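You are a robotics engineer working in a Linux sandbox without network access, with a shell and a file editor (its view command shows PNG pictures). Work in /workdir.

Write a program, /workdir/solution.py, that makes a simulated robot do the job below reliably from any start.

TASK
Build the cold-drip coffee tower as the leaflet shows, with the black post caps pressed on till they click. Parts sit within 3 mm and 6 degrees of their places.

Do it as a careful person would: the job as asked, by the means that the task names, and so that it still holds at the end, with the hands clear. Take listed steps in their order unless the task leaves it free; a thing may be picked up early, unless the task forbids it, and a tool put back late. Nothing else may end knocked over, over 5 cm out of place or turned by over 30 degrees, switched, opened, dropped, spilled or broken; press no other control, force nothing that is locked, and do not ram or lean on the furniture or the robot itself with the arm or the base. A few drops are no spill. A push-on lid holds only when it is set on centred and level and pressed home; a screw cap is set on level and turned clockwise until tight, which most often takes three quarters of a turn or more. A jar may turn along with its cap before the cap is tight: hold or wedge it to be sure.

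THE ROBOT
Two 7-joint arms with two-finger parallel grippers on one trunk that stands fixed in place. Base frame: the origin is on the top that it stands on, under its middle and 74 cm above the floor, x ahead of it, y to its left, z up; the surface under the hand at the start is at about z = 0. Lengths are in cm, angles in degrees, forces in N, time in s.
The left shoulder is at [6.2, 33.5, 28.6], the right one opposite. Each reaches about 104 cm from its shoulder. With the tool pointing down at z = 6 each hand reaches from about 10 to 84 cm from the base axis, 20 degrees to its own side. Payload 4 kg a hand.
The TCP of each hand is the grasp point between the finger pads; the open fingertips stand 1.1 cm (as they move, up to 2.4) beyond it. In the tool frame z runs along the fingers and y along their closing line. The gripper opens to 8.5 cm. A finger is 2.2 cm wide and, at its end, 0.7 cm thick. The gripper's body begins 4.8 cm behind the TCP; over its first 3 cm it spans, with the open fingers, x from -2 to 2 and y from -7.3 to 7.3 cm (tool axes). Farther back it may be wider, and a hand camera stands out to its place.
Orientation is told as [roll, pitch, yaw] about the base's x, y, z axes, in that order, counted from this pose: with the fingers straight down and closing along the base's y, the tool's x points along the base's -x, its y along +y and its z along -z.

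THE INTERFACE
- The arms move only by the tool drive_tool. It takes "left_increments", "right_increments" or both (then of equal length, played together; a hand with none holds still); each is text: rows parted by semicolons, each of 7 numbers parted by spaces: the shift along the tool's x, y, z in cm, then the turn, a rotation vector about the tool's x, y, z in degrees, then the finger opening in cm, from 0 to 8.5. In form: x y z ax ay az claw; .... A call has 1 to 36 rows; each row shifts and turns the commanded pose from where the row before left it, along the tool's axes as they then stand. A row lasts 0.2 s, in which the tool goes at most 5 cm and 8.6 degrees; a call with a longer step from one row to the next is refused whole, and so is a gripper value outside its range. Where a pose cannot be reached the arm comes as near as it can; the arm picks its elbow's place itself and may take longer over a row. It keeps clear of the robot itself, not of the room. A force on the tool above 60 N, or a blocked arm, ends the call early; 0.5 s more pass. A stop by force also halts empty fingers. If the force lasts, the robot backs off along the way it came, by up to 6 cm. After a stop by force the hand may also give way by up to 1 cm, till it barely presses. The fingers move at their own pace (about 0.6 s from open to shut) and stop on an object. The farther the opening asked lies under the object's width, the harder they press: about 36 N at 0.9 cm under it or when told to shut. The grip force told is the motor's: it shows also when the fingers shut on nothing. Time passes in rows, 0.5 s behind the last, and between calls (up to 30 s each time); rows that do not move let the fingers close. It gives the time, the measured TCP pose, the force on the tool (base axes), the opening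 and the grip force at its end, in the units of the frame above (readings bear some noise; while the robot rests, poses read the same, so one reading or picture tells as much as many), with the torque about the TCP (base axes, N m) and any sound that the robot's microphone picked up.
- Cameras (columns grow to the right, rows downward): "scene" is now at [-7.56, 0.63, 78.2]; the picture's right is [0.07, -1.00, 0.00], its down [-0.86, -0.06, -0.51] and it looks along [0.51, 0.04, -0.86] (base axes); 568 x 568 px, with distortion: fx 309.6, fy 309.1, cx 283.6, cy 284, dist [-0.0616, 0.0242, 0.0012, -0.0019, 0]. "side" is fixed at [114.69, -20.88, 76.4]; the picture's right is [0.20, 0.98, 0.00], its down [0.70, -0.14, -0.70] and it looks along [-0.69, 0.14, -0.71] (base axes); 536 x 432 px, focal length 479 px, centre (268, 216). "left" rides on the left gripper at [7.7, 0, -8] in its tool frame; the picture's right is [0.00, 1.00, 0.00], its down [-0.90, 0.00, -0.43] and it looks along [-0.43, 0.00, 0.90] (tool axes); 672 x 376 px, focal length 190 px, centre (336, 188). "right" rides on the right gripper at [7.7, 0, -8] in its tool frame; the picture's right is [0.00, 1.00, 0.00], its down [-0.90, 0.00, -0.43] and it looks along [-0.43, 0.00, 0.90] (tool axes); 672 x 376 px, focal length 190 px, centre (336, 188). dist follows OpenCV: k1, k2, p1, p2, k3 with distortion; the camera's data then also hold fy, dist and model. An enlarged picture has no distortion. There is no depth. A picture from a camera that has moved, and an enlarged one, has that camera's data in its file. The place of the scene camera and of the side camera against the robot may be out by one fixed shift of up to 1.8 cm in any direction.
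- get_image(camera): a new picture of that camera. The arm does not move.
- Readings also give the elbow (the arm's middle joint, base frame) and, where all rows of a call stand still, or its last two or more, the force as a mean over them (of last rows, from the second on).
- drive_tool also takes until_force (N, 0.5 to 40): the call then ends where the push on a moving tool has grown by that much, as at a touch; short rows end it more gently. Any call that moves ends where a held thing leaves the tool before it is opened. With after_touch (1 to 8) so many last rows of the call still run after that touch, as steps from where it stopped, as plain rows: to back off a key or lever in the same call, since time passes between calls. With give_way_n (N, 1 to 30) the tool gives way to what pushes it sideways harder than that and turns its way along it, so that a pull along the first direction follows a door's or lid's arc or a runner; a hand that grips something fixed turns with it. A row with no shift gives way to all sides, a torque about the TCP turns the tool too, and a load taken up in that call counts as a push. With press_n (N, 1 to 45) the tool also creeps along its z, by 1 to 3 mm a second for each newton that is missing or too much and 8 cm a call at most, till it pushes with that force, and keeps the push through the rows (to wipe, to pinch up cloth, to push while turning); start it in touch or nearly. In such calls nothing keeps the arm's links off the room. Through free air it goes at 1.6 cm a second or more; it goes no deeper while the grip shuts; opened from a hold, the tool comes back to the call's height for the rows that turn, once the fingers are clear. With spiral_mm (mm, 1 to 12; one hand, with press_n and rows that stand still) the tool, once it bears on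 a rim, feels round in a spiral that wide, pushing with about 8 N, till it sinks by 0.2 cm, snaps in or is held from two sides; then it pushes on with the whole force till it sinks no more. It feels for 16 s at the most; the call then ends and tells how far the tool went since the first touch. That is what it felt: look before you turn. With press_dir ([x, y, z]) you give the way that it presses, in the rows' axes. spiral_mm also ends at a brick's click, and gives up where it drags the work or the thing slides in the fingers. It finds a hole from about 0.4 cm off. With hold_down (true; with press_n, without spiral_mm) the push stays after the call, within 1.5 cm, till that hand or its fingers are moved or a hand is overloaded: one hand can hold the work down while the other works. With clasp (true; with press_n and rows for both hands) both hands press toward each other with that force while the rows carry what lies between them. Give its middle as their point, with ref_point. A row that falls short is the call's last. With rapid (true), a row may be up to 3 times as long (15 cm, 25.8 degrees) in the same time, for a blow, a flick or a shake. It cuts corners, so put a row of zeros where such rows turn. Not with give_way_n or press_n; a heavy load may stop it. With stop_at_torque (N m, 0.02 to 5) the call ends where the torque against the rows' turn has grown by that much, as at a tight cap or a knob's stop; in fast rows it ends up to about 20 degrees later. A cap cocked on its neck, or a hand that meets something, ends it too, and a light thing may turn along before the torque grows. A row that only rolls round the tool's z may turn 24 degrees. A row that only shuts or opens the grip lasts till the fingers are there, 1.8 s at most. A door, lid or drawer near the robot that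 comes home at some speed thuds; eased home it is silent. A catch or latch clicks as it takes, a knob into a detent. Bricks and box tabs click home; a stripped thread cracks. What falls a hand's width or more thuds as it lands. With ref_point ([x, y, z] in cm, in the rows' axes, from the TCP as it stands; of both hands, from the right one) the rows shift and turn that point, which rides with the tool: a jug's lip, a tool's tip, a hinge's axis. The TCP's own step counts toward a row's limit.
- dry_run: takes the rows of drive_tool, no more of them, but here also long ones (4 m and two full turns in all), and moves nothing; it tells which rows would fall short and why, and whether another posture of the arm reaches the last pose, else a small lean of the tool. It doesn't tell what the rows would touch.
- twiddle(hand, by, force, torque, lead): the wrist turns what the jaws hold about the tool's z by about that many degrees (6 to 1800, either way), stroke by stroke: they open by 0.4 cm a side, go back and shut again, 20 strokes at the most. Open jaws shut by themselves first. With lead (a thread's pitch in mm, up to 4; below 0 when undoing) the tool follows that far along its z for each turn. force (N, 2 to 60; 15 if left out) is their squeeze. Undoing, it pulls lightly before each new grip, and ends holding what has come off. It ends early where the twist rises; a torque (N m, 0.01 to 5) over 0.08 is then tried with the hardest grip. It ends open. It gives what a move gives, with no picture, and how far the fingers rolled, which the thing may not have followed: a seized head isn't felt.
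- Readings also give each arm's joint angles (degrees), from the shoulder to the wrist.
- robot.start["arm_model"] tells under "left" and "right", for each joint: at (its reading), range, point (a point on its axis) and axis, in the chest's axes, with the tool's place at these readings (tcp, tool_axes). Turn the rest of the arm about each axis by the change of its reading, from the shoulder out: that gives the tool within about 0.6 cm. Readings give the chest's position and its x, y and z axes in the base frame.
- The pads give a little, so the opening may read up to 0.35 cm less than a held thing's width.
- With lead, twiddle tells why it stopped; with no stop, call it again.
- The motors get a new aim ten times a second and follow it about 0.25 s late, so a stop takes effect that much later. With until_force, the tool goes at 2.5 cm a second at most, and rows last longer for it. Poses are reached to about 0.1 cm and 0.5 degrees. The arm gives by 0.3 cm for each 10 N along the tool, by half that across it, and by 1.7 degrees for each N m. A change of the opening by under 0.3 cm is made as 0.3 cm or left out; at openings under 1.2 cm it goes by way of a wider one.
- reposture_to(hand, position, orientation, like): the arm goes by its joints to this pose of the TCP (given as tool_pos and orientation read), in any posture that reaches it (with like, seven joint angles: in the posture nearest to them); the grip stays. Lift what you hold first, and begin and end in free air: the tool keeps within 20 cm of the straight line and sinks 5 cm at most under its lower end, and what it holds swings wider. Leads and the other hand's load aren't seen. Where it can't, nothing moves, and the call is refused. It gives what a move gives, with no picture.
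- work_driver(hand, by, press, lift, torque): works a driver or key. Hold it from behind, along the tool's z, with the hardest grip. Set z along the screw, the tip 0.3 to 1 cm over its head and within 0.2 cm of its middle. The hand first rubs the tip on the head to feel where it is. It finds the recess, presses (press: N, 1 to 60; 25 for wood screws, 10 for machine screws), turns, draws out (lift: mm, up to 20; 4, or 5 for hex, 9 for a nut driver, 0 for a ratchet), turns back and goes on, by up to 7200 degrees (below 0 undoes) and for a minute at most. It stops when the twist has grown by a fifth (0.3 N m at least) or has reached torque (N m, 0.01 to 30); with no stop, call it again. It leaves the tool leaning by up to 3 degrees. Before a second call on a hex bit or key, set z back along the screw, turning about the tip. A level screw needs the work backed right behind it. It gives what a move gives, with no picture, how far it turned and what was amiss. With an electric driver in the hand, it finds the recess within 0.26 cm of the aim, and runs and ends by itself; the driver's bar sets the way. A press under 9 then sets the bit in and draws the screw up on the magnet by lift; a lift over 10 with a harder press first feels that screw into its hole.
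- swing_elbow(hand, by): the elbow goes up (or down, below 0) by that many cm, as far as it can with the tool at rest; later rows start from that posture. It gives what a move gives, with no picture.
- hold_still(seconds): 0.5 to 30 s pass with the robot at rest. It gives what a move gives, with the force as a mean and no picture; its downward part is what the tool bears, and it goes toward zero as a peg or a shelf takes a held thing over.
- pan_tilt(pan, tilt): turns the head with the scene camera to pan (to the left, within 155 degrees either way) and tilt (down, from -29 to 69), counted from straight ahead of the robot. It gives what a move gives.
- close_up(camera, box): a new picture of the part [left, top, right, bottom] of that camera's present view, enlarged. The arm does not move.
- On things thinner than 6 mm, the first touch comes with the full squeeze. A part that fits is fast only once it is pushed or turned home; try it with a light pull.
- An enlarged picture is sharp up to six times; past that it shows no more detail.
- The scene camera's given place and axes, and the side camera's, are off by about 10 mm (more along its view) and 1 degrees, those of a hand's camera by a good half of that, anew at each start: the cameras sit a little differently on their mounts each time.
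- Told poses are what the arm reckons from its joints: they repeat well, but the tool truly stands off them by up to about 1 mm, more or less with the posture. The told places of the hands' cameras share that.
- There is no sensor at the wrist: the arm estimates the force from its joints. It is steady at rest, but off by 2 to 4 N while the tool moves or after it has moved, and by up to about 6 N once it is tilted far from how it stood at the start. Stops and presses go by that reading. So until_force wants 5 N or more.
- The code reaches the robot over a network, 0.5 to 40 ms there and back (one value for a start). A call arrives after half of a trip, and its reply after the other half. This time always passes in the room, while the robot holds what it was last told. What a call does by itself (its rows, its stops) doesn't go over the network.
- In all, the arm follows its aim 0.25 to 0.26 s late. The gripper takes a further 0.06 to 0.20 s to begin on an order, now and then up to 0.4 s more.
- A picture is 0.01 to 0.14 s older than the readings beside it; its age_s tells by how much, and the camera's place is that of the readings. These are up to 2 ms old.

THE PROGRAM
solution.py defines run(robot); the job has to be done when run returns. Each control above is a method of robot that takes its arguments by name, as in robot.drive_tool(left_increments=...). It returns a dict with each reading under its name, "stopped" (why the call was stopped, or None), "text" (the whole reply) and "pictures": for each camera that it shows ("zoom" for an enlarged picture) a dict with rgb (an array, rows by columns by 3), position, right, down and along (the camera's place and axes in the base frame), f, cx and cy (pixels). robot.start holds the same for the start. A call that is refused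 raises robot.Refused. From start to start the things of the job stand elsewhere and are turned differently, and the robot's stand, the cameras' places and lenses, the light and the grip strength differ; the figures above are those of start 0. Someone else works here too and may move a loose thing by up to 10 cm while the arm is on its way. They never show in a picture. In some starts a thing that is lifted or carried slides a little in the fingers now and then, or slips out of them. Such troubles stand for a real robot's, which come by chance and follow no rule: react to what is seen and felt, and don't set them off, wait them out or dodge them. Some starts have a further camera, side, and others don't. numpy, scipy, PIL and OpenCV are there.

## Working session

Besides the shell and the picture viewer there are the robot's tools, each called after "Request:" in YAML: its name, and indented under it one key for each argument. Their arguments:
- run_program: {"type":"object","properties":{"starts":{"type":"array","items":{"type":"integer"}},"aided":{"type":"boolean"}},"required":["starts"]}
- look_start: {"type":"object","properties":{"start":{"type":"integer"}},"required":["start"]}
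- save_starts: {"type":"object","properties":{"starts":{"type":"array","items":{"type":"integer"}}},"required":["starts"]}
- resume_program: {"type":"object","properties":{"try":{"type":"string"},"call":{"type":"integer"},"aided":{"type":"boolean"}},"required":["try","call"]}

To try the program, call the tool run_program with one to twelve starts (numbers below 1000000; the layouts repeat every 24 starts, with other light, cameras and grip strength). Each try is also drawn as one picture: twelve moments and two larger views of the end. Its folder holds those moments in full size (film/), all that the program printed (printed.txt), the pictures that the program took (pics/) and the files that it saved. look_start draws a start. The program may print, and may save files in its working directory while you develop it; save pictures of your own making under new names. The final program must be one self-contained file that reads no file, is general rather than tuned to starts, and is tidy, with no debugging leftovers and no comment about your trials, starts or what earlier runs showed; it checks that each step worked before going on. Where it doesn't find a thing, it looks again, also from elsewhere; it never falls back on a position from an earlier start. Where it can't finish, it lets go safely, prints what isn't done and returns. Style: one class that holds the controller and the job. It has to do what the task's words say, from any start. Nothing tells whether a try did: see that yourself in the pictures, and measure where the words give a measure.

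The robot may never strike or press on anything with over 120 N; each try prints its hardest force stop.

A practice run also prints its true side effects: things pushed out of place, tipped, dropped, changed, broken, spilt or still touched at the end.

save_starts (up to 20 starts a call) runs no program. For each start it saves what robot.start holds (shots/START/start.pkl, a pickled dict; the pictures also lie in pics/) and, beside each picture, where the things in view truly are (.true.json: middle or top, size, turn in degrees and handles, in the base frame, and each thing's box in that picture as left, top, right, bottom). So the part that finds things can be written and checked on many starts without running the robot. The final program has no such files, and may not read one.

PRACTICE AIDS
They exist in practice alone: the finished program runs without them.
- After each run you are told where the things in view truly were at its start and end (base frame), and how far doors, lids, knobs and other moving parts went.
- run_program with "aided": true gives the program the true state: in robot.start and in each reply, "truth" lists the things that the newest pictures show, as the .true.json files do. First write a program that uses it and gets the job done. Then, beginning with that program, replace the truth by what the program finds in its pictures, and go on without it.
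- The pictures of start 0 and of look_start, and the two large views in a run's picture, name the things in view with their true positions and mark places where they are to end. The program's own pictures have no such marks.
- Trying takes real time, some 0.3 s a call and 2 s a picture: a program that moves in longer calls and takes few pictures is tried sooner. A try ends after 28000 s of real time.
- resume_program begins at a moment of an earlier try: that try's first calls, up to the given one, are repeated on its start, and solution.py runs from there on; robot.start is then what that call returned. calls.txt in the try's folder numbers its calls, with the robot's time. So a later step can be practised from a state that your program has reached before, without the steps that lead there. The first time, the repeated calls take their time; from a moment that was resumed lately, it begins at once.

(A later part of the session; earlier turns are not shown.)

```bash
cd /workdir; grep -v "^   \(walnut\|brass\|post\|maple\|water\|funnel\|brew\|carafe\)" runs/016_start2/log.txt | sed -n 6,62p | cut -c1-170; echo; for s in 9 17; do python3 - <<EOF
import re
L=open('/workdir/runs/016_start$s/log.txt').read().split('\n')
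o=''
for l in L:
    if ' hand, t' in l: o+='\n'+l[:22].ljust(23)
    for k in ('touch at','pressed to','relaxed'):
        if k in l: o+=k[0]+re.sub(' +',' ',l.split(k)[1].split('lean')[0]).replace(', ',' ')
    if 'check' in l: o+=' chk'+re.sub(' +',' ',re.sub('tilt.*nominal','',l[13:]))
print(o)
EOF
done
```

```text
stock 
   steel filter [36.9  14.66  1.53] tilt 104.0 0.46
@call 82 troubled False real 247
shift to (np.float64(24.0), np.float64(39.0), np.float64(0.0))
steel filter, right hand, t 89.5 [-0.8, 11.0, 19.9, 80.8, -3.7, 88.8, 4.3]
   steel filter [36.82 14.65  1.37] tilt 103.3 0.61 cost 14.6 lean 15
   confirm 0.59 [ 0.01  0.   -0.01]
   confirm 0.59 [0.   0.02 0.01]
   grip 1.28 28.5 [0.1, 0.2, -0.3]
stopped: stopped in row 3 (right hand): the held thing left the tool; the commanded pose is now the measured one
SETBACK the steel filter is not in the fingers 135.5
@call 93 troubled True real 301
base [46.38  3.82 -0.01] 0.67 old 0.61
spots 1 [(24, 39)]
stock 
   steel filter [35.43 14.69  1.41] tilt 102.2 0.44
@call 153 troubled False real 419
shift to (np.float64(24.0), np.float64(39.0), np.float64(0.0))
steel filter, left hand, t 165.6 [-3.6, 10.9, 16.0, 81.2, -2.9, 88.3, 3.1]
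   steel filter [35.44 14.57  1.52] tilt 104.8 0.64 cost 13.5 lean 15
   confirm 0.62 [0.   0.02 0.01]
   confirm 0.57 [0.02 0.01 0.04]
   grip 1.24 28.4 [1.2, 0.5, 0.0]
   held 0.57 w 1.2 foot [ 0.    0.02 -0.07] turn [ 0.   0.2 -0.2]
stopped: stopped in row 1 (left hand): the held thing left the tool; the commanded pose is now the measured one
SETBACK stopped in row 1 (left hand): the held thing left the tool; the commanded pose is now the measured one 210.7
@call 166 troubled True real 468
base [46.4   3.83 -0.03] 0.69 old 0.68
spots 2 [(39, 30)]
stock 
   steel filter [35.77 11.94  1.54] tilt 103.3 0.39
@call 226 troubled False real 586
carafe, left hand, t 239.8 [5.7, 11.4, 28.3, 81.3, -5.2, 88.6, 6.0]
   confirm 0.69 [ 0.05 -0.    0.03]
   confirm 0.69 [0.05 0.   0.01]
   grip 4.48 29.1 [0.1, -0.5, 0.2]
   held 0.60 w 4.48 foot [ 0.1  -0.06  0.08] turn [-0.3  0.1  0. ]
   bearer base [46.46  3.78  1.34] tilt 0.2 0.78 moved [ 0.08 -0.04  0.04]
   held 0.63 w 4.48 foot [-0.02 -0.02 -0.07] turn [-0.1 -0.   0. ]
   held 0.62 w 4.48 foot [ 0.03 -0.01 -0.01] turn [-0.1  0.1 -0. ]
   touch at [ 0.02 -0.04  0.18] [-1.1, -0.4, 0.6] lean 0
   pressed to [ 0.05 -0.08  0.17] [-4.3, 1.8, 13.8]
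   relaxed [ 0.06 -0.09  0.17] [-3.8, 1.8, 13.3]
   check 0.68 [-0.02  0.02  0.14] tilt 0.1 nominal [-0.02  0.02  0.14]
@call 255 troubled False real 671
walnut post, right hand, t 300.6 [8.6, 11.7, 32.2, 81.4, -6.3, 88.8, 7.2]
   confirm 0.77 [ 0.04 -0.   -0.  ]
   confirm 0.65 [ 0.07 -0.04 -0.01]
   grip 2.0 29.1 [0.0, 0.5, -0.4]
   held 0.58 w 2.0 foot [ 0.14 -0.08  0.13] turn [-0.1  0.2  0. ]
   bearer base [46.31  3.83  1.27] tilt 0.3 0.75 moved [-0.15  0.04 -0.07]
   held 0.61 w 2.0 foot [ 0.06 -0.07  0.04] turn [ 0.   0.2 -0. ]
   held 0.61 w 2.0 foot [ 0.04 -0.04 -0.04] turn [-0.   0.1  0. ]
   touch at [0.04 0.07 0.09] [-1.4, 1.3, 0.7] lean 0
   pressed to [0.12 0.15 0.1 ] [-3.6, -1.0, 15.9]
   relaxed [0.12 0.16 0.09] [-3.4, -0.9, 15.8]
   check 0.82 [0.03 0.03 0.15] tilt 0.1 nominal [0.03 0.03 0.15]


carafe, left hand, t 8 t [-0.03 -0.06 0.18] [-0.4 1.4 0.8] p [ 0.01 -0.12 0.17] [-2.8 4.7 13.1]r [ 0.02 -0.13 0.17] [-2.7 4.8 13.6] chk [ 0.02 -0.05 0.09] [ 0.02 -0.05 0.09]
walnut post, right han t [ 0.01 -0.03 0.12] [1.6 0.9 0.9] p [0.18 0.1 0.11] [-0.6 -0.8 14.0]r [0.19 0.1 0.11] [-0.6 -0.8 14.0] chk [0.05 0.01 0.08] [0.05 0.01 0.08]
walnut post, right han t [-0.01 0.02 0.12] [0.9 0.1 0.1] p [0.21 0.03 0.1 ] [-1.7 -1.3 14.2]r [0.23 0.03 0.1 ] [-1.7 -1.2 14.2] chk [ 0.06 -0. 0.09] [ 0.06 -0. 0.09]
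walnut post, right han t [-0.02 -0.03 0.13] [1.5 0.7 0.0] p [0.23 0.16 0.14] [-1.2 -1.7 15.7]r [0.24 0.16 0.14] [0.5 -0.2 12.9] chk [0.03 0.04 0.16] [0.03 0.04 0.16]
walnut shelf, right ha t [0.01 0.01 0.03] [1.0 0.1 0.1] p [0.14 0.13 0.04] [-2.1 -1.5 14.4]r [0.13 0.12 0.04] [-2.0 -1.5 14.1] chk [0.07 0.08 0.01] [0.06 0.06 0.13]
brewing cup, left hand t [ 0.01 -0.08 -0.01] [-0.5 2.0 1.2] p [ 0.05 -0.14 -0.02] [-0.6 4.7 13.6]r [ 0.05 -0.14 -0.02] [-0.6 4.7 13.4] chk [ 0.01 -0.11 -0.11] [0.03 0.03 0.04]
steel filter, left han t [ 0. 0.03 -0.13] [-0.6 1.5 7.1] p [ 0.05 -0.03 -0.22] [-0.1 2.4 13.4]r [ 0.05 -0.03 -0.27] [0.3 2.4 13.0] chk [ 0.02 0.08 -0.11] [0.08 0.08 0.02]
brass post, right hand t [0.08 0.06 0.05] [1.4 0.7 -0.7] p [0.33 0.27 0.04] [-0.4 -0.9 14.1]r [0.33 0.27 0.04] [-0.3 -0.9 14.1] chk [-0.02 0.11 -0.07] [9.53 6.56 0.11]
brass post, right hand t [-0.01 0.03 0.03] [0.4 -0.2 0.4] p [0.14 0.12 0.03] [-1.5 -1.6 15.7]r [0.14 0.1 0.03] [-1.2 -1.2 15.3] chk [ 0. 0.01 -0.06] [-10.23 5.04 0.11]
brass post, right hand t [-0.04 -0. -0.06] [0.5 1.4 1.1] p [ 0.15 0.06 -0.06] [-0.2 0.4 12.9]r [ 0.15 0.06 -0.06] [-0.2 0.4 12.9] chk [ 0.01 -0.01 -0.06] [ 0.99 -11.42 0.15]
maple shelf, right han t [ 0.04 0.01 -0.06] [0.1 1.1 7.3] p [ 0.1 0.04 -0.07] [-2.1 0.1 14.7]r [ 0.1 0.05 -0.07] [-2.0 0.1 14.7] chk [ 0.04 0.03 -0.08] [0.14 0.04 0.04]
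post cap, right hand,  t [0.09 0.1 0.2 ] [0.4 1.2 1.0] p [0.27 0.26 0.07] [-1.0 -0.5 15.0]r [0.27 0.26 0.07] [-1.1 -0.5 15.0] chk [-0.05 0.03 0.06] [9.54 6.48 0.05]
post cap, right hand,  t [0.06 0.12 0.17] [0.7 0.6 1.2] p [ 0.09 0.13 -0.01] [-0.2 0.4 13.9]r [ 0.09 0.14 -0.01] [-0.2 0.5 14.0] chk [-0.01 0.04 0.03] [-10.2 5.06 0.09]
post cap, right hand,  t [0.07 0.04 0.24] [-0.1 1.0 1.5] p [0.18 0.09 0.07] [0.0 0.0 14.5]r [0.18 0.09 0.07] [0.0 0.0 14.5] chk [-0.03 -0.03 0.1 ] [ 0.96 -11.42 0.08]
brass dripper, right h t [ 0.09 0.07 -0.03] [0.0 1.2 1.0] p [ 0.21 0.09 -0.09] [-1.7 0.3 14.2]r [ 0.2 0.09 -0.1 ] [-1.7 0.4 14.2] chk [0.11 0.05 0.02] [0.23 0.09 0.08]
water funnel, left han t [ 0.01 -0.09 -0.04] [-2.2 1.1 1.6] p [ 0.09 -0.16 -0.06] [-3.4 2.3 14.0]r [ 0.09 -0.16 -0.06] [-3.5 2.2 13.7] chk [-0.01 -0.08 -0.03] [0.18 0.11 0.01]
funnel lid, left hand, t [ 0.03 -0.03 -0.03] [-0.5 0.6 6.9] p [ 0.08 -0.09 -0.04] [-0.7 2.4 15.3]r [ 0.08 -0.1 -0.04] [-0.9 2.2 15.1] chk [ 0.05 -0. -0.03] [ 0.24 0.11 -0.02]

carafe, left hand, t 8 t [-0.01 0.01 0.16] [0.1 0.6 0.2] p [ 0.05 -0.03 0.14] [-3.0 3.2 12.5]r [ 0.07 -0.02 0.16] [-3.2 2.6 13.6] chk [0.06 0.02 0.11] [0.06 0.02 0.11]
walnut post, right han t [-0.06 -0. 0.11] [-0.8 -0.6 0.2] p [0.11 0.12 0.07] [-2.4 -1.2 14.1]r [0.12 0.12 0.07] [-2.3 -1.1 13.9] chk [0.03 0.01 0.09] [0.03 0.01 0.09]
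walnut post, right han t [0.01 0.02 0.14] [-0.1 1.1 0.4] p [0.13 0.04 0.14] [-3.6 -1.8 15.8]r [0.14 0.05 0.14] [-3.4 -1.7 15.5] chk [0.08 0.03 0.15] [0.08 0.03 0.15]
walnut post, right han t [-0.02 -0.01 0.17] [-0.5 0.5 1.1] p [0.09 0.08 0.17] [-2.3 -1.1 13.7]r [0.09 0.08 0.17] [-2.3 -1.2 13.6] chk [0.02 0. 0.14] [0.02 0. 0.14]
walnut shelf, right ha t [ 0.04 -0.01 0. ] [1.0 0.7 1.4] p [0.11 0.06 0.01] [-1.8 -1.4 14.1]r [0.11 0.06 0.01] [-1.7 -1.4 14.1] chk [ 0.07 0.03 -0.01] [0.05 0.04 0.16]
brewing cup, left hand t [ 0.06 -0.02 -0.04] [-2.1 0.7 7.6] p [ 0.1 -0.11 -0.03] [-3.2 2.6 14.8]r [ 0.1 -0.11 -0.04] [-3.1 2.4 14.6] chk [ 0.08 -0.08 -0.03] [ 0.09 -0.33 0.16]
steel filter, left han t [-0.05 -0.01 -0.14] [-2.3 -0.6 4.9] p [ 0.01 -0.14 -0.21] [-2.1 1.0 14.6]r [ 0.01 -0.14 -0.21] [-2.1 0.9 14.5] chk [ 0.08 -0.1 -0.13] [ 0.17 -0.47 0.01]
brass post, right hand t [ 0. -0.01 0.04] [0.0 1.1 0.0] p [0.18 0.18 0.04] [-2.2 -1.3 14.1]r [0.19 0.18 0.04] [-2.2 -1.3 14.0] chk [ 0. 0.01 -0.08] [9.27 6.8 0.1 ]
brass post, right hand t [ 0.02 -0. 0.1 ] [-1.3 0.8 1.2] p [0.12 0.1 0.08] [-2.6 -0.8 13.7]r [0.13 0.11 0.08] [-2.5 -0.8 13.5] chk [ 0.01 -0. -0.07] [-10.38 4.61 0.07]
brass post, right hand t [ 0.01 0.11 -0. ] [-1.7 2.0 -1.0] p [ 0.22 0.16 -0.03] [-3.1 0.2 14.1]r [ 0.22 0.16 -0.03] [-2.9 0.2 14.0] chk [ 0.01 0.04 -0.05] [ 1.42 -11.32 0.15]
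maple shelf, right han t [ 0.02 -0.01 0.02] [-0.5 -0.7 1.1] p [ 0.08 0.05 -0.01] [-1.9 -1.4 14.8]r [ 0.08 0.05 -0.01] [-1.8 -1.3 14.7] chk [ 0.02 0.03 -0.03] [0.1 0.06 0.09]
post cap, right hand,  t [0.01 0.04 0.07] [-0.8 -0.2 0.4] p [0.14 0.09 0. ] [-0.9 -1.5 15.4]r [0.14 0.09 0. ] [-0.9 -1.4 15.3] chk [-0.01 -0.06 0.18] [9.29 6.8 0.2 ] chk [-0.04 -0.12 0.06] [9.26 6.74 0.08]
post cap, right hand,  t [-0.02 -0.03 0.1 ] [-0.1 -1.1 2.7] p [ 0.04 0.12 -0.04] [-1.0 -0.9 13.5]r [ 0.05 0.13 -0.04] [-0.9 -0.9 13.6] chk [0.05 0.1 0.01] [-10.37 4.67 0.06]
post cap, right hand,  t [0.01 0.04 0.12] [0.9 0.6 2.0] p [ 0.09 0.06 -0.04] [-1.6 0.0 14.8]r [ 0.1 0.06 -0.04] [-1.5 0.1 15.0] chk [-0. 0.05 0.02] [ 1.36 -11.34 0.05]
brass dripper, left ha t [ 0.01 -0.06 -0.04] [-1.2 0.4 4.7] p [ 0.1 -0.13 -0.14] [-3.3 1.1 13.8]r [ 0.1 -0.13 -0.14] [-3.3 1.0 13.8] chk [ 0.12 -0.11 0.04] [ 0.1 -0.35 0.12]
water funnel, left han t [ 0.07 -0.05 -0.06] [-2.0 2.5 6.7] p [ 0.12 -0.1 -0.06] [-1.7 3.0 13.3]r [ 0.13 -0.11 -0.06] [-1.7 3.0 13.3] chk [ 0.08 -0.05 -0.02] [ 0.14 -0.37 0.09]
funnel lid, left hand, t [ 0. -0.01 -0.05] [-1.2 -0.2 6.5] p [ 0.04 -0.08 -0.08] [-1.1 1.6 14.6]r [ 0.04 -0.09 -0.09] [-1.2 1.7 14.6] chk [ 0.02 -0.07 -0.04] [ 0.14 -0.46 0.04]
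```

```bash
cd /workdir; ls; ls src dev runs | head -100; wc -l src/*; cat solution.py; cat dev/build.py; cat dev/debug.py
```

```text
all_truth.txt
dev
mont.py
pics
runs
shots
solution.py
src
start0
dev:
__pycache__
base.py
build.py
cal.pkl
cal17_left.npy
cal17_right.npy
collect.py
data.py
debug.py
inst.pkl
m_base.py
m_prof.py
meas.py
mkinst.py
rect.py
resume.txt
sheet.py
t1.py
t2.py
t3.py
t4.py
t5.py
t6.py
t7.py
t8.py
t9.py
tower.py
tp.py
tp2.py
tp3.py
truth.py
ts.py
ts2.py
vt.py

runs:
003_start0
004_start7
005_start7
006_start7
007_start17
008_start0
008_start17
008_start22
008_start4
009_start17
010_start0
010_start1
010_start10
010_start11
010_start2
010_start3
010_start4
010_start5
010_start6
010_start7
010_start8
010_start9
012_start3
013_start17
013_start3
014_start3
015_start0
015_start2
015_start23
015_start6
016_start17
016_start2
016_start21
016_start9

src:
a_head.py
b_geom.py
c_shapes.py
d_vision.py
e_search.py
f_planning.py
g_job.py
   16 src/a_head.py
  101 src/b_geom.py
  183 src/c_shapes.py
  182 src/d_vision.py
  190 src/e_search.py
  167 src/f_planning.py
  639 src/g_job.py
 1478 total
import sys; sys.path.insert(0,'/workdir/dev')
from debug import run
import glob
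src=''.join(open(f).read() for f in sorted(glob.glob('/workdir/src/?_*.py')))
open('/workdir/dev/tower.py','w').write(src)
import build, pickle, traceback, time, os, json
import tower
from tower import *
from vt import draw
np.set_printoptions(suppress=True,linewidth=170)
def describe(part):
    return f"{part.shape.name} {place(part.pose, part.shape.middle).round(2)} tilt {angle_between(part.pose[:3, 2], Z):.1f}"
tower.describe=describe
SHAPES={v.name:v for v in vars(tower).values() if isinstance(v,Record) and hasattr(v,'skin')}
class P(pickle.Pickler):
    def persistent_id(self,o): return o.name if isinstance(o,Record) and hasattr(o,'skin') else None
class U(pickle.Unpickler):
    def persistent_load(self,k): return SHAPES[k]
class Counting:
    def __init__(s,r): s.r=r; s.calls=0; s.start=r.start; s.Refused=r.Refused
    def __getattr__(s,k):
        f=getattr(s.r,k)
        def g(**kw):
            s.calls+=1; return f(**kw)
        return g
class Debug(TowerBuilder):
    n=0
    def log(self,*w):
        with open('log.txt','a') as f: print(*w,file=f)
    def log_candidates(self,c): self.cands=c
    def log_reply(self,options):
        r=self.reading
        if r['stopped'] and 'as much as was asked' not in r['stopped']: self.log('stopped:',r['stopped'])
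        for l in r['text'].split('\n'):
            if any(w in l for w in ('sound','click','thud','heard')): self.log('   SOUND',l[:200],[k for k in r if 'sound' in k or 'hear' in k])
    def log_held(self,hand,best,score,view):
        if best is None: self.log('   held NOT SEEN'); best=self.tool(hand)@hand.held
        new=inverse(self.tool(hand))@best
        self.log(f"   held {score:.2f} w {self.width(hand)} foot",(new-hand.held)[:3,3].round(2),"turn",turn_of((new@inverse(hand.held))[:3,:3]).round(1))
        self.keep("held",[view],[Record(shape=hand.load.shape,pose=best)])
    def keep(self,tag,views,parts):
        os.makedirs('dbg',exist_ok=True)
        for v in views:
            self.n+=1; cv2.imwrite(f'dbg/{self.n:03d}_{tag}_{parts[0].shape.name.replace(" ","")}.jpg',draw(v,[(p.shape,p.pose) for p in parts])[...,::-1])
    def checkpoint(self,troubled):
        os.makedirs('state',exist_ok=True)
        self.log(f'@call {self.robot.calls} troubled {troubled} real {time.time()-self.t0:.0f}')
        with open(f'state/{self.robot.calls}.pkl','wb') as f: P(f).dump({k:v for k,v in vars(self).items() if k not in('robot','cands','tours')})
def run(robot):
    t=time.time(); robot=Counting(robot)
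    if robot.start['t']>0:
        path=open('/workdir/dev/resume.txt').read().strip()
        b=Debug.__new__(Debug); vars(b).update(U(open(path,'rb')).load()); b.robot=robot; b.ghosts=getattr(b,"ghosts",[]); robot.calls=int(os.path.basename(path)[:-4])
    else: b=Debug(robot)
    b.t0=t
    try: b.build()
    except Exception: print(traceback.format_exc()[-900:])
    print('built',sum(bool(s.part) for s in b.steps),'real %.0f s'%(time.time()-t))
```

```bash
cd /workdir; cat src/g_job.py | head -420
```

```text
# -------------------------------------------------------------------- the job

PICTURE = np.array([672, 376])
PARKING = (44, 44, 38)
PLAIN_POSTURE = [0, 10, 0, 85, 0, 87, 0]
STATIONS = [(57, 44, 38), (58, 14, 38), (32, 12, 38), (36, 34, 38)]
CALIBRATION_VIEWS = [(30, 0, 0), (20, 45, 0), (30, 110, 5), (20, -45, 0), (30, -110, -5)]
SURVEY_AREA = np.array([(2, -12), (86, 66)])
FOUND, FOUND_CLOSE = 0.3, 0.4
TOUCH_FORCE, SEAT_FORCE, CLICK_FORCES = 8, 15, (25, 35, 45, 45)
LAST_SHOVE = 1.6
AWKWARD = 18
SETBACKS_PER_STEP = 7


class Setback(Exception):
    """A step did not work out and has to be begun anew."""


class TowerBuilder:
    """Drives both arms, looks with their cameras, and builds the tower."""

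    def __init__(self, robot):
        self.robot = robot
        self.reading = robot.start
        self.hands = [self.describe_hand("left", 1), self.describe_hand("right", -1)]
        self.body = np.vstack([column((-2, 0), 4, 70), *(column(hand.shoulder, 7, 36) for hand in self.hands)])
        self.base = Record(shape=BASE, pose=None)
        self.steps = leaflet_steps(self.base)
        self.fixed, self.loose, self.ghosts, self.spots = [], [], [], []
        self.clicked = False

    def describe_hand(self, name, side):
        start = self.robot.start
        joints, picture = start["arm_model"][name]["point"], start["pictures"][name]
        hand = Record(name=name, side=side, opening=8.5, load=None, held=None, failures=[],
                      shoulder=np.add(start["chest position"], (*joints[0][:2], joints[1][2])),
                      focal=picture["f"], mount_error=np.eye(4))
        hand.aim = self.tool(hand)
        hand.mount = inverse(hand.aim) @ self.told_camera(picture)
        return hand

    # Readings and moves

    def tool(self, hand):
        turned_by = Rotation.from_euler("xyz", self.reading[hand.name + "_orientation"], degrees=True)
        return frame(self.reading[hand.name + "_tool_pos"], turned_by.as_matrix() @ FINGERS_DOWN)

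    def width(self, hand):
        return min(self.reading[hand.name + "_width"], 8.5)

    def holds(self, hand):
        return hand.load is not None and self.width(hand) > 0.3

    def drive(self, hand, rows, **options):
        """Play rows of shifts and turns; True if none of them was cut short."""
        for first in range(0, len(rows), 36):
            batch = rows[first:first + 36]
            text = "; ".join(" ".join(f"{value:.4f}" for value in (*row, hand.opening)) for row in batch)
            self.reading = self.robot.drive_tool(**{hand.name + "_increments": text}, **options)
            self.clicked |= any(word in str(self.reading.get("heard")) for word in ("snap", "click"))
            self.log_reply(options)
            for row in batch:
                hand.aim = hand.aim @ frame(row[:3], turn(row[3:]))
            miss = inverse(hand.aim) @ self.tool(hand)
            if self.reading["stopped"] or "press_n" in options or not is_small(miss, 0.3, 3):
                hand.aim = self.tool(hand)
            if self.reading["stopped"]:
                return False
        return True

    def move(self, hand, poses, pace=3.6, **options):
        """Go through the poses at so many cm a row, slowing down at corners."""
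        rows, last, last_way = [], hand.aim, np.zeros(3)
        for pose in poses:
            step, way = inverse(last) @ pose, (pose - last)[:3, 3]
            twist = turn_of(step[:3, :3])
            count = int(np.ceil(max(np.linalg.norm(way), np.linalg.norm(twist) / 2.2) / pace - 0.01))
            if count > 0:
                rows += [np.zeros(6)] * bool(unit(way) @ last_way < 0.5 and way.any() and last_way.any())
                rows += [np.r_[turn(-twist * k / count) @ step[:3, 3], twist] / count for k in range(count)]
                last, last_way = pose, unit(way)
        return self.drive(hand, rows + [np.zeros(6)], **options)

    def rise(self, hand, height, pace=3.6):
        self.move(hand, [shifted(hand.aim, height * Z)], pace)

    def feel_down(self, hand, way):
        self.move(hand, [shifted(hand.aim, -way * Z)], 0.2, until_force=TOUCH_FORCE)

    def press_down(self, hand, force, **options):
        self.drive(hand, np.zeros((8, 6)), press_n=force, press_dir=(-hand.aim[2, :3]).tolist(), **options)

    def set_fingers(self, hand, opening):
        hand.opening = float(np.clip(opening, 0, 8.5))
        self.drive(hand, np.zeros((2, 6)))

    def built(self):
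        return [step.part for step in self.steps if step.part]

    def obstacles(self, but=None, parts=None):
        parts = self.fixed + (self.loose + self.built() if parts is None else parts)
        return np.vstack([self.body, *(place(part.pose, part.shape.skin) for part in parts if part is not but)])

    @staticmethod
    def load_points(hand):
        return None if hand.load is None else place(hand.held, hand.load.shape.skin)

    def route(self, hand, goal):
        return plan_route(hand.shoulder, hand.aim, goal, max(hand.opening, self.width(hand)),
                          self.obstacles(), self.load_points(hand))

    def travel(self, hand, goal):
        """Go to a pose through free air."""
        poses = self.route(hand, goal)
        if poses is None:
            raise Setback(f"the {hand.name} hand finds no free way")
        if not self.move(hand, poses):
            raise Setback(self.reading["stopped"])
        if not is_small(inverse(goal) @ self.tool(hand), 0.6, 3):
            self.log("short", goal[:3, 3].round(1), turn_of(inverse(goal)[:3, :3] @ self.tool(hand)[:3, :3]).round(1), self.reading["text"][:900])
            raise Setback(f"the {hand.name} hand fell short")

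    @staticmethod
    def upright(hand, position, twist=0):
        """A pose with the fingers down and the camera on the side away from the shoulder."""
        return frame(position, turn(Z * (180 + twist + bearing(position - hand.shoulder))) @ FINGERS_DOWN)

    def parking(self, hand):
        return self.upright(hand, np.multiply(PARKING, (1, hand.side, 1)))

    def unfold(self, hand):
        """Rise clear of everything and take the plain elbow-up posture at the parking place."""
        self.rise(hand, max(PARKING[2] + 4 - hand.aim[2, 3], 0))
        goal = self.parking(hand)
        self.reading = self.robot.reposture_to(hand=hand.name, position=goal[:3, 3].tolist(), like=PLAIN_POSTURE,
                                               orientation=[0, 0, float(bearing(-goal[:3, 0]))])
        hand.aim = self.tool(hand)

    def twist_of_arm(self, hand):
        """The largest angle among the joints that turn the arm about its own length."""
        return np.abs(self.reading[hand.name + "_joint angles"][:6:2]).max()

    def is_parked(self, hand):
        return is_small(inverse(self.parking(hand)) @ hand.aim, 1, 5)

    def park(self, hand):
        try:
            if not self.is_parked(hand):
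                self.travel(hand, self.parking(hand))
        except Setback:
            self.unfold(hand)
        if self.twist_of_arm(hand) > 45:
            self.unfold(hand)

    # Pictures

    @staticmethod
    def told_camera(picture):
        return frame(picture["position"], np.c_[picture["right"], picture["down"], picture["along"]])

    def view_from(self, hand, tool):
        """What the hand's camera would take in at this pose of the tool."""
        return make_view(tool @ hand.mount @ hand.mount_error, hand.focal, PICTURE / 2, PICTURE, tool,
                         self.width(hand), self.load_points(hand))

    def enlarge(self, hand, corner, size):
        return self.robot.close_up(camera=hand.name, box=np.r_[corner, corner + size].tolist())["pictures"]["zoom"]

    def as_view(self, hand, picture, rgb, distance):
        view = make_view(self.told_camera(picture) @ hand.mount_error, picture["f"], (picture["cx"], picture["cy"]),
                         rgb.shape[1::-1], self.tool(hand), self.width(hand), self.load_points(hand))
        return with_picture(view, rgb, distance)

    def panorama(self, hand):
        """All that the camera sees ahead of the fingers, three times enlarged."""
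        size = PICTURE / 3
        tiles = [[self.enlarge(hand, size * (across, down), size) for across in range(3)] for down in range(2)]
        rgb = np.vstack([np.hstack([tile["rgb"] for tile in row]) for row in tiles])
        return self.as_view(hand, tiles[0][0], rgb, hand.aim[2, 3] + 8)

    def close_view(self, hand, parts, margin=0.8):
        """An enlarged picture of the parts."""
        view = self.view_from(hand, self.tool(hand))
        points = np.vstack([place(part.pose, part.shape.edges[:, :3]) for part in parts])
        distance = max(np.median((points - view.eye) @ view.axes[2]), 5)
        pixels = project(view, points).clip(0, PICTURE)
        extent = np.ptp(pixels, axis=0) + 2 * margin * hand.focal / distance
        size = PICTURE * np.clip(np.max(extent / PICTURE), 1 / 6, 1)
        picture = self.enlarge(hand, ((pixels.min(0) + pixels.max(0) - size) / 2).clip(0, PICTURE - size), size)
        return self.as_view(hand, picture, picture["rgb"], distance)

    def look_at(self, hand, parts, near, margin=0.8):
        """Pictures of the parts from two good places round a pose of the tool."""
        places, level = [], turn_onto(near[:3, 2], -Z) @ near[:3, :3]
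        for shift in grid((-10, -5, 0, 5, 10), span(12, 6), (0, 4, 9)):
            tool = shifted(near, level @ (shift * (1, 1, -1)))
            if posture(hand.shoulder, tool)[0] > 1:
                shown = np.mean([share_shown(part, self.view_from(hand, tool)) for part in parts])
                places.append((shown - 0.012 * np.linalg.norm(shift * (1, 1, 1.5)), tool))
        views, obstacles, opening = [], self.obstacles(), max(hand.opening, self.width(hand))
        for _, tool in sorted(places, key=lambda entry: -entry[0]):
            if (len(views) < 2 and all(np.linalg.norm((tool - view.tool)[:2, 3]) > 9 for view in views)
                    and clearances(tool, opening, obstacles, TRAY_TOP, self.load_points(hand)).min() > 1.5
                    and self.route(hand, tool)):
                self.travel(hand, tool)
                views.append(self.close_view(hand, parts, margin))
        return views or [self.close_view(hand, parts, margin)]

    # Finding things

    def tour(self, hand, attempt):
        """Panoramas of the hand's side of the table, each attempt from other places."""
        shift = (5 * heading(140 * attempt) - 4 * X) * bool(attempt)
        views = []
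        for station in STATIONS:
            tool = self.upright(hand, (station + shift) * (1, hand.side, 1), (0, 35, -35)[attempt % 3])
            if self.route(hand, tool):
                self.travel(hand, tool)
                views.append(self.panorama(hand))
        return views

    def calibrate(self, hand, panoramas):
        """Find the base, and from views all round it how the hand's camera truly sits."""
        stances = upright_stances(BASE, [0])
        base = max((part for view in panoramas for part in find(BASE, stances, [view], (10, -40), (80, 40), 2)),
                   key=lambda part: part.score)
        if base.score < FOUND:
            raise Setback("the base is not to be seen")
        base.pose = frame(base.pose[:3, 3] * (1, 1, 0), turn(Z * bearing(base.pose[:3, 0])))
        views = []
        for height, twist, aside in CALIBRATION_VIEWS:
            tool = self.upright(hand, base.pose[:3, 3] + (0, aside, height), twist)
            if self.route(hand, tool):
                self.travel(hand, tool)
                views.append(self.close_view(hand, [base], 1.5))
                self.fit_mount(hand, base, views, 1.2, panoramas)
        self.fit_mount(hand, base, views + panoramas, 0.4, [])
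        self.log(hand.name, "mount", hand.mount_error[:3, 3].round(2), turn_of(hand.mount_error[:3, :3]).round(2), base.pose[:3, 3].round(2), [round(float(support(BASE, base.pose, [v])), 2) for v in views])
        if len(views) < 3 or min(support(BASE, base.pose, [view]) for view in views) < 0.45:
            hand.mount_error = np.eye(4)
            raise Setback("the views of the base do not agree")
        self.base.pose = base.pose

    @staticmethod
    def fit_mount(hand, base, views, reach, others):
        before = frame(views[0].eye, views[0].axes.T)
        base.pose = fit(BASE, base.pose, views, (1, 1, 0.001, 0.01, 0.01, 3), reach, calibrate=True)
        change = inverse(before) @ frame(views[0].eye, views[0].axes.T)
        hand.mount_error = hand.mount_error @ change
        for view in others:
            camera = frame(view.eye, view.axes.T) @ change
            view.eye, view.axes = camera[:3, 3], camera[:3, :3].T

    def get_ready(self, attempt):
        """Calibrate both cameras, and find the base, the leaflet and the parts."""
        for hand in sorted(self.hands, key=lambda hand: hand.side * hand.aim[1, 3]):
            self.unfold(hand)
        tours = []
        for hand in self.hands:
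            tours.append(self.tour(hand, attempt))
            self.calibrate(hand, tours[-1])
            self.park(hand)
        stances = upright_stances(LEAFLET, [0])
        sheet = max((part for views in tours for part in find(LEAFLET, stances, views, (0, -45), (60, 45), 4)),
                    key=lambda part: part.score)
        self.log("leaflet", describe(sheet), f"{sheet.score:.2f}")
        self.fixed = [self.base, sheet] if sheet.score > FOUND else [self.base]
        self.take_stock(tours, 14)

    def survey(self, attempt):
        """Look the table over anew."""
        tours = []
        for hand in self.hands:
            tours.append(self.tour(hand, attempt))
            self.park(hand)
        self.follow_base(sum(tours, []))
        if not any(hand.load for hand in self.hands):
            self.take_stock(tours, 14 + 10 * attempt)

    def follow_base(self, views):
        """Find the base again; what stands on it has moved with it."""
        def agreement(change):
            return np.mean([support(part.shape, change @ part.pose, views) for part in tower])

        tower, middle = [self.base, *self.built()], self.base.pose[:2, 3]
        found = find(BASE, upright_stances(BASE, [0]), views, middle - 12, middle + 12, 3)[0].pose
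        changes = [frame(found[:3, 3] * (1, 1, 0), turn(Z * (bearing(found[:3, 0]) + quarter)))
                   @ inverse(self.base.pose) for quarter in (0, 90, 180, 270)]
        change = max(changes, key=agreement)
        self.log("base", found[:3, 3].round(2), f"{agreement(change):.2f} old {agreement(np.eye(4)):.2f}")
        if agreement(change) > agreement(np.eye(4)) + 0.06:
            for part in tower:
                part.pose = change @ part.pose

    def take_stock(self, tours, count):
        """Find the parts that are still to be built in, from each hand's panoramas."""
        wanted = [step.shape for step in self.steps if not step.part]
        candidates, everywhere = list(self.loose), sum(tours, [])
        for part in candidates:
            part.pose = fit(part.shape, part.pose, everywhere, (0.1, 0.1, 0.05, 1, 1, 1), 0.25)
            part.score = max(likeness(part.shape, part.pose, views) for views in tours)
        for shape in {shape.name: shape for shape in wanted}.values():
            for hand, views in zip(self.hands, tours):
                low, high = np.sort(SURVEY_AREA * (1, hand.side), 0)
                candidates += find_anyhow(shape, (0, TRAY_TOP), views, low, high, count)
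        decks = [part.pose[2, 3] + part.shape.height for part in self.built() if part.shape.folds]
        for floor in [seat_of(self.next_step())[2, 3], BASE_TOP, *decks]:
            middle = self.base.pose[:2, 3]
            candidates += find_anyhow(wanted[0], [floor], everywhere, middle - 10, middle + 10, 3)
        for part in candidates:
            doubts = sum(ghost.shape is part.shape and same_thing(part, ghost) for ghost in self.ghosts)
            part.score *= 0.7 ** (doubts + 2 * sunk(part.shape, part.pose) + 0.3 * (part.pose[2, 2] < 0.7))
        self.log_candidates(candidates)
        self.loose = []
        for part in sorted(candidates, key=lambda part: -part.score):
            missing = sum(shape is part.shape for shape in wanted) - sum(p.shape is part.shape for p in self.loose)
            if part.score > FOUND and missing and not any(same_thing(part, p) for p in self.built() + self.loose):
                self.loose.append(part)
        landmarks = [part.pose[:3, 3] for part in self.fixed + self.loose] + [hand.shoulder for hand in self.hands]
        self.spots = bare_spots(everywhere, landmarks)
        self.log("spots", len(self.spots), [tuple(int(v) for v in s[:2]) for s in self.spots[::6]])
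        self.log("stock", *[f"\n   {describe(p)} {p.score:.2f}" for p in self.loose])

    @staticmethod
    def relocate(part, views, reach):
        """Measure a part anew near where it was; True if it is there."""
        middle = place(part.pose, part.shape.middle)[:2]
        poses = [fit(part.shape, part.pose, views, (0.3, 0.3, 0.3, 3, 3, 3), 0.35)]
        poses += [p.pose for p in find(part.shape, part.pose[None], views, middle - reach, middle + reach, 2)]
        scores = [support(part.shape, pose, views) * (not sunk(part.shape, pose)) for pose in poses]
        part.score = max(scores)
        if part.score > FOUND_CLOSE:
            part.pose = poses[int(np.argmax(scores))]
        return part.score > FOUND_CLOSE

    def confirm(self, hand, part):
        """A last look that the part still lies where it was measured."""
        view = self.close_view(hand, [part])
        pose = fit(part.shape, part.pose, [view], (0.05, 0.05, 0.05, 0.5, 0.5, 0.5), 0.15)
        self.log(f"   confirm {support(part.shape, pose, [view]):.2f}", (pose - part.pose)[:3, 3].round(2))
        self.keep("confirm", [view], [part])
        if support(part.shape, pose, [view]) < FOUND and share_shown(part, view) > 0.25:
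            raise Setback(f"the {part.shape.name} has been moved")

    def measure_bearers(self, hand, step, near):
        """Measure the parts that bear a step's part, from round a pose of the tool."""
        bearers = [under.part for under in step.on]
        views = self.look_at(hand, bearers, near)
        for part in bearers:
            pose = fit(part.shape, part.pose, views, (0.3, 0.3, 0.04, 1, 1, 1.5), 0.4)
            self.log("   bearer", describe(Record(shape=part.shape, pose=pose)), f"{support(part.shape, pose, views):.2f} moved", (pose - part.pose)[:3, 3].round(2))
            if support(part.shape, pose, views) < 0.2:
                raise Setback(f"the {part.shape.name} is not where it was")
            part.pose = pose
        self.keep("seat", views, bearers)

    def measure_load(self, hand):
        """Measure how the part lies in the fingers, where it may have slid or swung."""
        shape, tool = hand.load.shape, self.tool(hand)
        if not self.holds(hand):
            raise Setback(f"the {shape.name} is not in the fingers")
        view = self.close_view(hand, [Record(shape=shape, pose=tool @ hand.held)], 1.2)
        view.load, pad = None, tip_reach(shape.grip.width) * Z
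        best = fit(shape, tool @ hand.held, [view], (0.05, 0.04, 0.1, 0.3, 0.5, 0.5), 0.3, tool[:3, :3])
        best_score = max(support(shape, best, [view]), 0.2) + 0.06
        for slide, swing in grid((0, 0.4, 0.9, 1.4, -0.4), (0, 5, -5, 12, -12, 22, -22)):
            guess = shifted(tool @ frame(pad, turn(Y * swing)) @ frame(-pad) @ hand.held, -slide * Z)
            pose = fit(shape, guess, [view], (0.08, 0.04, 0.3, 0.3, 2, 1), 0.3, tool[:3, :3])
            score = support(shape, pose, [view]) - 0.02 * abs(slide) - 0.02 * abs(swing) / shape.height
            if score > best_score:
                best, best_score = pose, score
        self.log_held(hand, best, support(shape, best, [view]), view)
        hand.held = inverse(tool) @ best

    # Handling

    def next_step(self):
        return next((step for step in self.steps if not step.part), None)

    def choose(self, parts, hands, target):
        """The best plan to bring one of the parts to a pose, or None; one that is there already comes first."""
        def effort(plan):
            way = np.linalg.norm((plan.part.pose - target)[:2, 3])
            return plan.cost + min(way, 12) + np.linalg.norm(plan.part.pose[:3, 3] - plan.hand.shoulder) / 40

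        plans = [plan_transfer(hand, part, target, self.obstacles(but=part)) for part in parts for hand in hands]
        return min(filter(None, plans), key=effort, default=None)

    def is_handy(self, shape, pose):
        """Whether a part at this pose can be built in with ease when its turn comes."""
        turn_index = max(k for k, step in enumerate(self.steps) if step.shape is shape)
        tower = finished_tower(self.base)
        later = [part for part in self.loose if any(part.shape is other.shape for other in tower[turn_index + 1:])]
        obstacles = self.obstacles(parts=tower[:turn_index] + later)
        return any(plan_transfer(hand, Record(shape=shape, pose=pose), tower[turn_index].pose, obstacles, AWKWARD)
                   for hand in self.hands)

    def make_handy(self, part):
        """Move a part that the tower would shut in to a bare spot, if that can be done now."""
        others = cKDTree(self.obstacles(but=part, parts=finished_tower(self.base) + self.loose))
        room = {tuple(spot): others.query(spot + 4 * Z)[0] for spot in self.spots}
        for spot in sorted(room, key=lambda spot: -min(room[spot], 14) + abs(spot[0] - 45) / 10)[:24:4]:
            for pose in rests_at(part, np.array(spot)):
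                if room[spot] > SPOT_RADIUS + 1 and self.is_handy(part.shape, pose):
                    plan = self.choose([part], self.hands, pose)
                    if plan:
                        self.log("shift to", spot)
                        self.pick(plan, pose, 5)
                        part.pose, part.handy = pose, True
                        return self.set_down(plan.hand)

    def pick(self, plan, target, lift):
        """Measure the plan's part from close by, grip it and lift it."""
        hand, part = plan.hand, plan.part
        self.log(f"{part.shape.name}, {hand.name} hand, t {self.reading['t']}", self.reading[hand.name + "_joint angles"])
        for other in self.hands:
            if other is not hand or self.twist_of_arm(hand) > 110:
                self.park(other)
        hand.opening = open_width(part.shape)
```

```bash
cd /workdir; sed -n 420,640p src/g_job.py
```

```text
        hand.opening = open_width(part.shape)
        try:
            views = self.look_at(hand, [part], plan.take @ frame(-8 * Z), 1.5)
            seen = self.relocate(part, views, 1.5)
            self.keep("near", views, [part])
            if not seen:
                raise Setback(f"the {part.shape.name} has gone from its place")
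            closer = self.choose([part], [hand], target)
            if closer is None:
                raise Setback(f"the fingers find no room at the {part.shape.name}")
            plan = closer
            self.log("  ", describe(part), f"{part.score:.2f} cost {plan.cost:.1f} lean {angle_between(plan.take[:3, 2], -Z):.0f}")
            self.grip(hand, part, plan.take)
        except Setback:
            hand.failures.append(plan.take)
            self.ghosts.append(Record(shape=part.shape, pose=part.pose))
            raise
        self.loose = [other for other in self.loose if other is not part]
        hand.load, hand.held = part, inverse(plan.take) @ part.pose
        self.rise(hand, 2.5, 0.8)
        self.rise(hand, lift - 2.5)
        self.measure_load(hand)

    def grip(self, hand, part, take):
        self.travel(hand, backed_off(take, part))
        self.confirm(hand, part)
        try:
            if not self.move(hand, [take], 0.5, until_force=TOUCH_FORCE):
                raise Setback(f"the fingers met something at the {part.shape.name}")
            self.confirm(hand, part)
            self.set_fingers(hand, 0)
            self.log("   grip", self.width(hand), self.reading[hand.name + "_grasp_force"], self.reading[hand.name + "_contact_force"])
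            if abs(self.width(hand) - part.shape.grip.width) > 0.6:
                raise Setback(f"the fingers did not close on the {part.shape.name}")
        except Setback:
            self.let_go(hand, part)
            raise

    def let_go(self, hand, part):
        self.set_fingers(hand, open_width(part.shape))
        hand.load = None
        self.move(hand, [backed_off(hand.aim, part)], 1.2)

    def set_down(self, hand):
        """Leave the hand's load at its place on the table."""
        part = hand.load
        tool = best_hold(hand, part.shape, part.pose, inverse(hand.held), self.obstacles())[1]
        if tool is None:
            tool = part.pose @ inverse(hand.held)
        self.travel(hand, shifted(tool, 3 * Z))
        self.feel_down(hand, 3.5 + TRAY_TOP)
        part.pose = self.tool(hand) @ hand.held
        self.log("   set down", describe(part), self.reading[hand.name + "_contact_force"])
        self.loose.append(part)
        self.let_go(hand, part)

    def height_over(self, hand, step):
        return (self.tool(hand) @ hand.held - seat_of(step))[2, 3]

    def line_up(self, hand, step, like):
        """Bring the part to just above the mouth of its seat, the tool turned most like a given pose."""
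        def above(height):
            seat = aligned(step.shape, seat_of(step), like @ hand.held)
            return shifted(seat, (step.depth + height) * Z) @ inverse(hand.held)

        self.measure_bearers(hand, step, above(3))
        self.measure_load(hand)
        self.travel(hand, above(2.5))
        self.measure_load(hand)
        self.move(hand, [above(0.4)], 0.8)
        for _ in range(3):
            miss = ((above(0.4) - self.tool(hand)) @ hand.held)[:3, 3] * (1, 1, 0)
            if np.linalg.norm(miss) < 0.06:
                break
            self.move(hand, [shifted(hand.aim, 0.8 * miss)])

    def lower(self, hand, step):
        """Lower the part by touch and press it in; True if it went home."""
        self.clicked = False
        self.feel_down(hand, self.height_over(hand, step) + 0.5)
        self.log("   touch at", (self.tool(hand) @ hand.held - seat_of(step))[:3, 3].round(2), self.reading[hand.name + "_contact_force"], f"lean {angle_between(hand.aim[:3, 2], -Z):.0f}")
        if not self.holds(hand):
            raise Setback(f"the {step.shape.name} slipped from the fingers")
        self.press_down(hand, SEAT_FORCE)
        self.log("   pressed to", (self.tool(hand) @ hand.held - seat_of(step))[:3, 3].round(2), self.reading[hand.name + "_contact_force"])
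        if self.height_over(hand, step) > SEATED:
            self.measure_load(hand)
        if self.height_over(hand, step) > SEATED:
            self.press_down(hand, SEAT_FORCE, spiral_mm=4)
            self.log(f"   spiral to {self.height_over(hand, step):.2f}", self.reading["text"][-300:])
        return self.height_over(hand, step) <= SEATED

    def put(self, hand, step):
        part = hand.load
        like = best_hold(hand, part.shape, seat_of(step), inverse(hand.held), self.obstacles())[1]
        if like is None:
            raise Setback(f"the {part.shape.name} cannot be seated from this grip")
        try:
            for _ in range(2):
                self.line_up(hand, step, like)
                if self.lower(hand, step):
                    self.drive(hand, np.zeros((1, 6)))
                    self.log("   relaxed", (self.tool(hand) @ hand.held - seat_of(step))[:3, 3].round(2), self.reading[hand.name + "_contact_force"])
                    part.pose, step.part = self.tool(hand) @ hand.held, part
                    return self.let_go(hand, part)
                self.rise(hand, step.depth + 3 - self.height_over(hand, step), 0.8)
            raise Setback(f"the {part.shape.name} does not go into its seat")
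        except Setback:
            hand.failures.append(like)
            raise

    def check(self, hand, step):
        """Look that the part sits in its place."""
        part = step.part
        views = self.look_at(hand, [part], hand.aim @ frame(-3 * Z))
        seen = self.relocate(part, views, 0.8)
        self.log("   check", f"{part.score:.2f}", (part.pose - seat_of(step))[:3, 3].round(2), f"tilt {angle_between(part.pose[:3, 2], Z):.1f}", "nominal", (part.pose - finished_tower(self.base)[len(self.built()) - 1].pose)[:3, 3].round(2))
        self.keep("check", views, [part])
        if seen and not is_home(step):
            self.measure_bearers(hand, step, hand.aim)
        if not seen or not is_home(step):
            raise Setback(f"the {part.shape.name} does not sit in its place")

    def click_home(self, hand, cap):
        """Press on a cap's crown with the shut fingertips, harder and harder, till it clicks."""
        self.set_fingers(hand, 0)
        above = self.upright(hand, place(cap.pose, Z * (CAP.height + tip_reach(0) + 1.2)))
        self.travel(hand, above)
        self.feel_down(hand, 2)
        self.log(f"   crown at {self.tool(hand)[2, 3] - above[2, 3] + 1.2:.2f}")
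        for force in CLICK_FORCES:
            if not self.clicked:
                self.press_down(hand, force)
                self.log(f"   {force} N: {self.tool(hand)[2, 3] - above[2, 3] + 1.2:.2f}", self.clicked, self.reading[hand.name + "_contact_force"])
        if not self.clicked:
            self.rise(hand, -LAST_SHOVE, 0.15)
            self.log("   shove", self.clicked, self.reading[hand.name + "_contact_force"])
        self.move(hand, [above], 0.8)
        self.set_fingers(hand, open_width(CAP))
        if not self.clicked:
            raise Setback("the post cap does not click")

    def fetch(self, step):
        """Take up a part for the step; gives the hand that holds it."""
        for part in list(self.loose):
            part.handy = part.handy or self.is_handy(part.shape, part.pose)
            if not part.handy:
                self.make_handy(part)
        plan = self.choose([part for part in self.loose if part.shape is step.shape], self.hands, seat_of(step))
        if plan is None:
            raise Setback(f"no {step.shape.name} is in sight and reach")
        self.pick(plan, seat_of(step), max(step.depth + 1.5, 5))
        return plan.hand

    def build_in(self, step):
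        hand = next((hand for hand in self.hands if hand.load), None) or self.fetch(step)
        self.put(hand, step)
        try:
            self.check(hand, step)
            if step.shape is CAP and not self.clicked:
                self.click_home(hand, step.part)
                self.check(hand, step)
        except Setback:
            self.loose.append(step.part)
            step.part = None
            raise

    # Setbacks and the whole job

    def withdraw(self):
        """Take both hands out of the way, with what they still hold."""
        for hand in self.hands:
            if not self.holds(hand):
                hand.load = None
            if not self.is_parked(hand):
                self.rise(hand, 4, 1.2)
            self.park(hand)
            if not hand.load:
                hand.opening = 8.5

    def build(self):
        setbacks, troubled = Counter(), False
        while (step := self.next_step()) and setbacks[id(step)] <= SETBACKS_PER_STEP:
            attempt = setbacks[id(step)]
            try:
                self.checkpoint(troubled)
                if not self.fixed:
                    self.get_ready(attempt)
                elif troubled:
                    self.withdraw()
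                    for hand in self.hands:
                        if hand.load and (attempt % 3 == 0 or hand.load.shape is not step.shape):
                            self.set_down(hand)
                            self.park(hand)
                    self.survey(attempt - 1)
                else:
                    self.build_in(step)
                troubled = False
            except (Setback, self.robot.Refused) as setback:
                print(f"Setback at the {step.shape.name}: {setback}")
                self.log("SETBACK", setback, self.reading["t"])
                setbacks[id(step)] += 1
                troubled = True
        self.finish()

    def finish(self):
        try:
            self.withdraw()
            for hand in self.hands:
                if hand.load:
                    self.set_down(hand)
                    self.park(hand)
        except (Setback, self.robot.Refused) as setback:
            print(f"The hands are not clear: {setback}")
        missing = [step.shape.name for step in self.steps if not step.part]
        print("Not built in: " + ", ".join(missing) if missing else "The tower is built.")


def run(robot):
    TowerBuilder(robot).build()
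```

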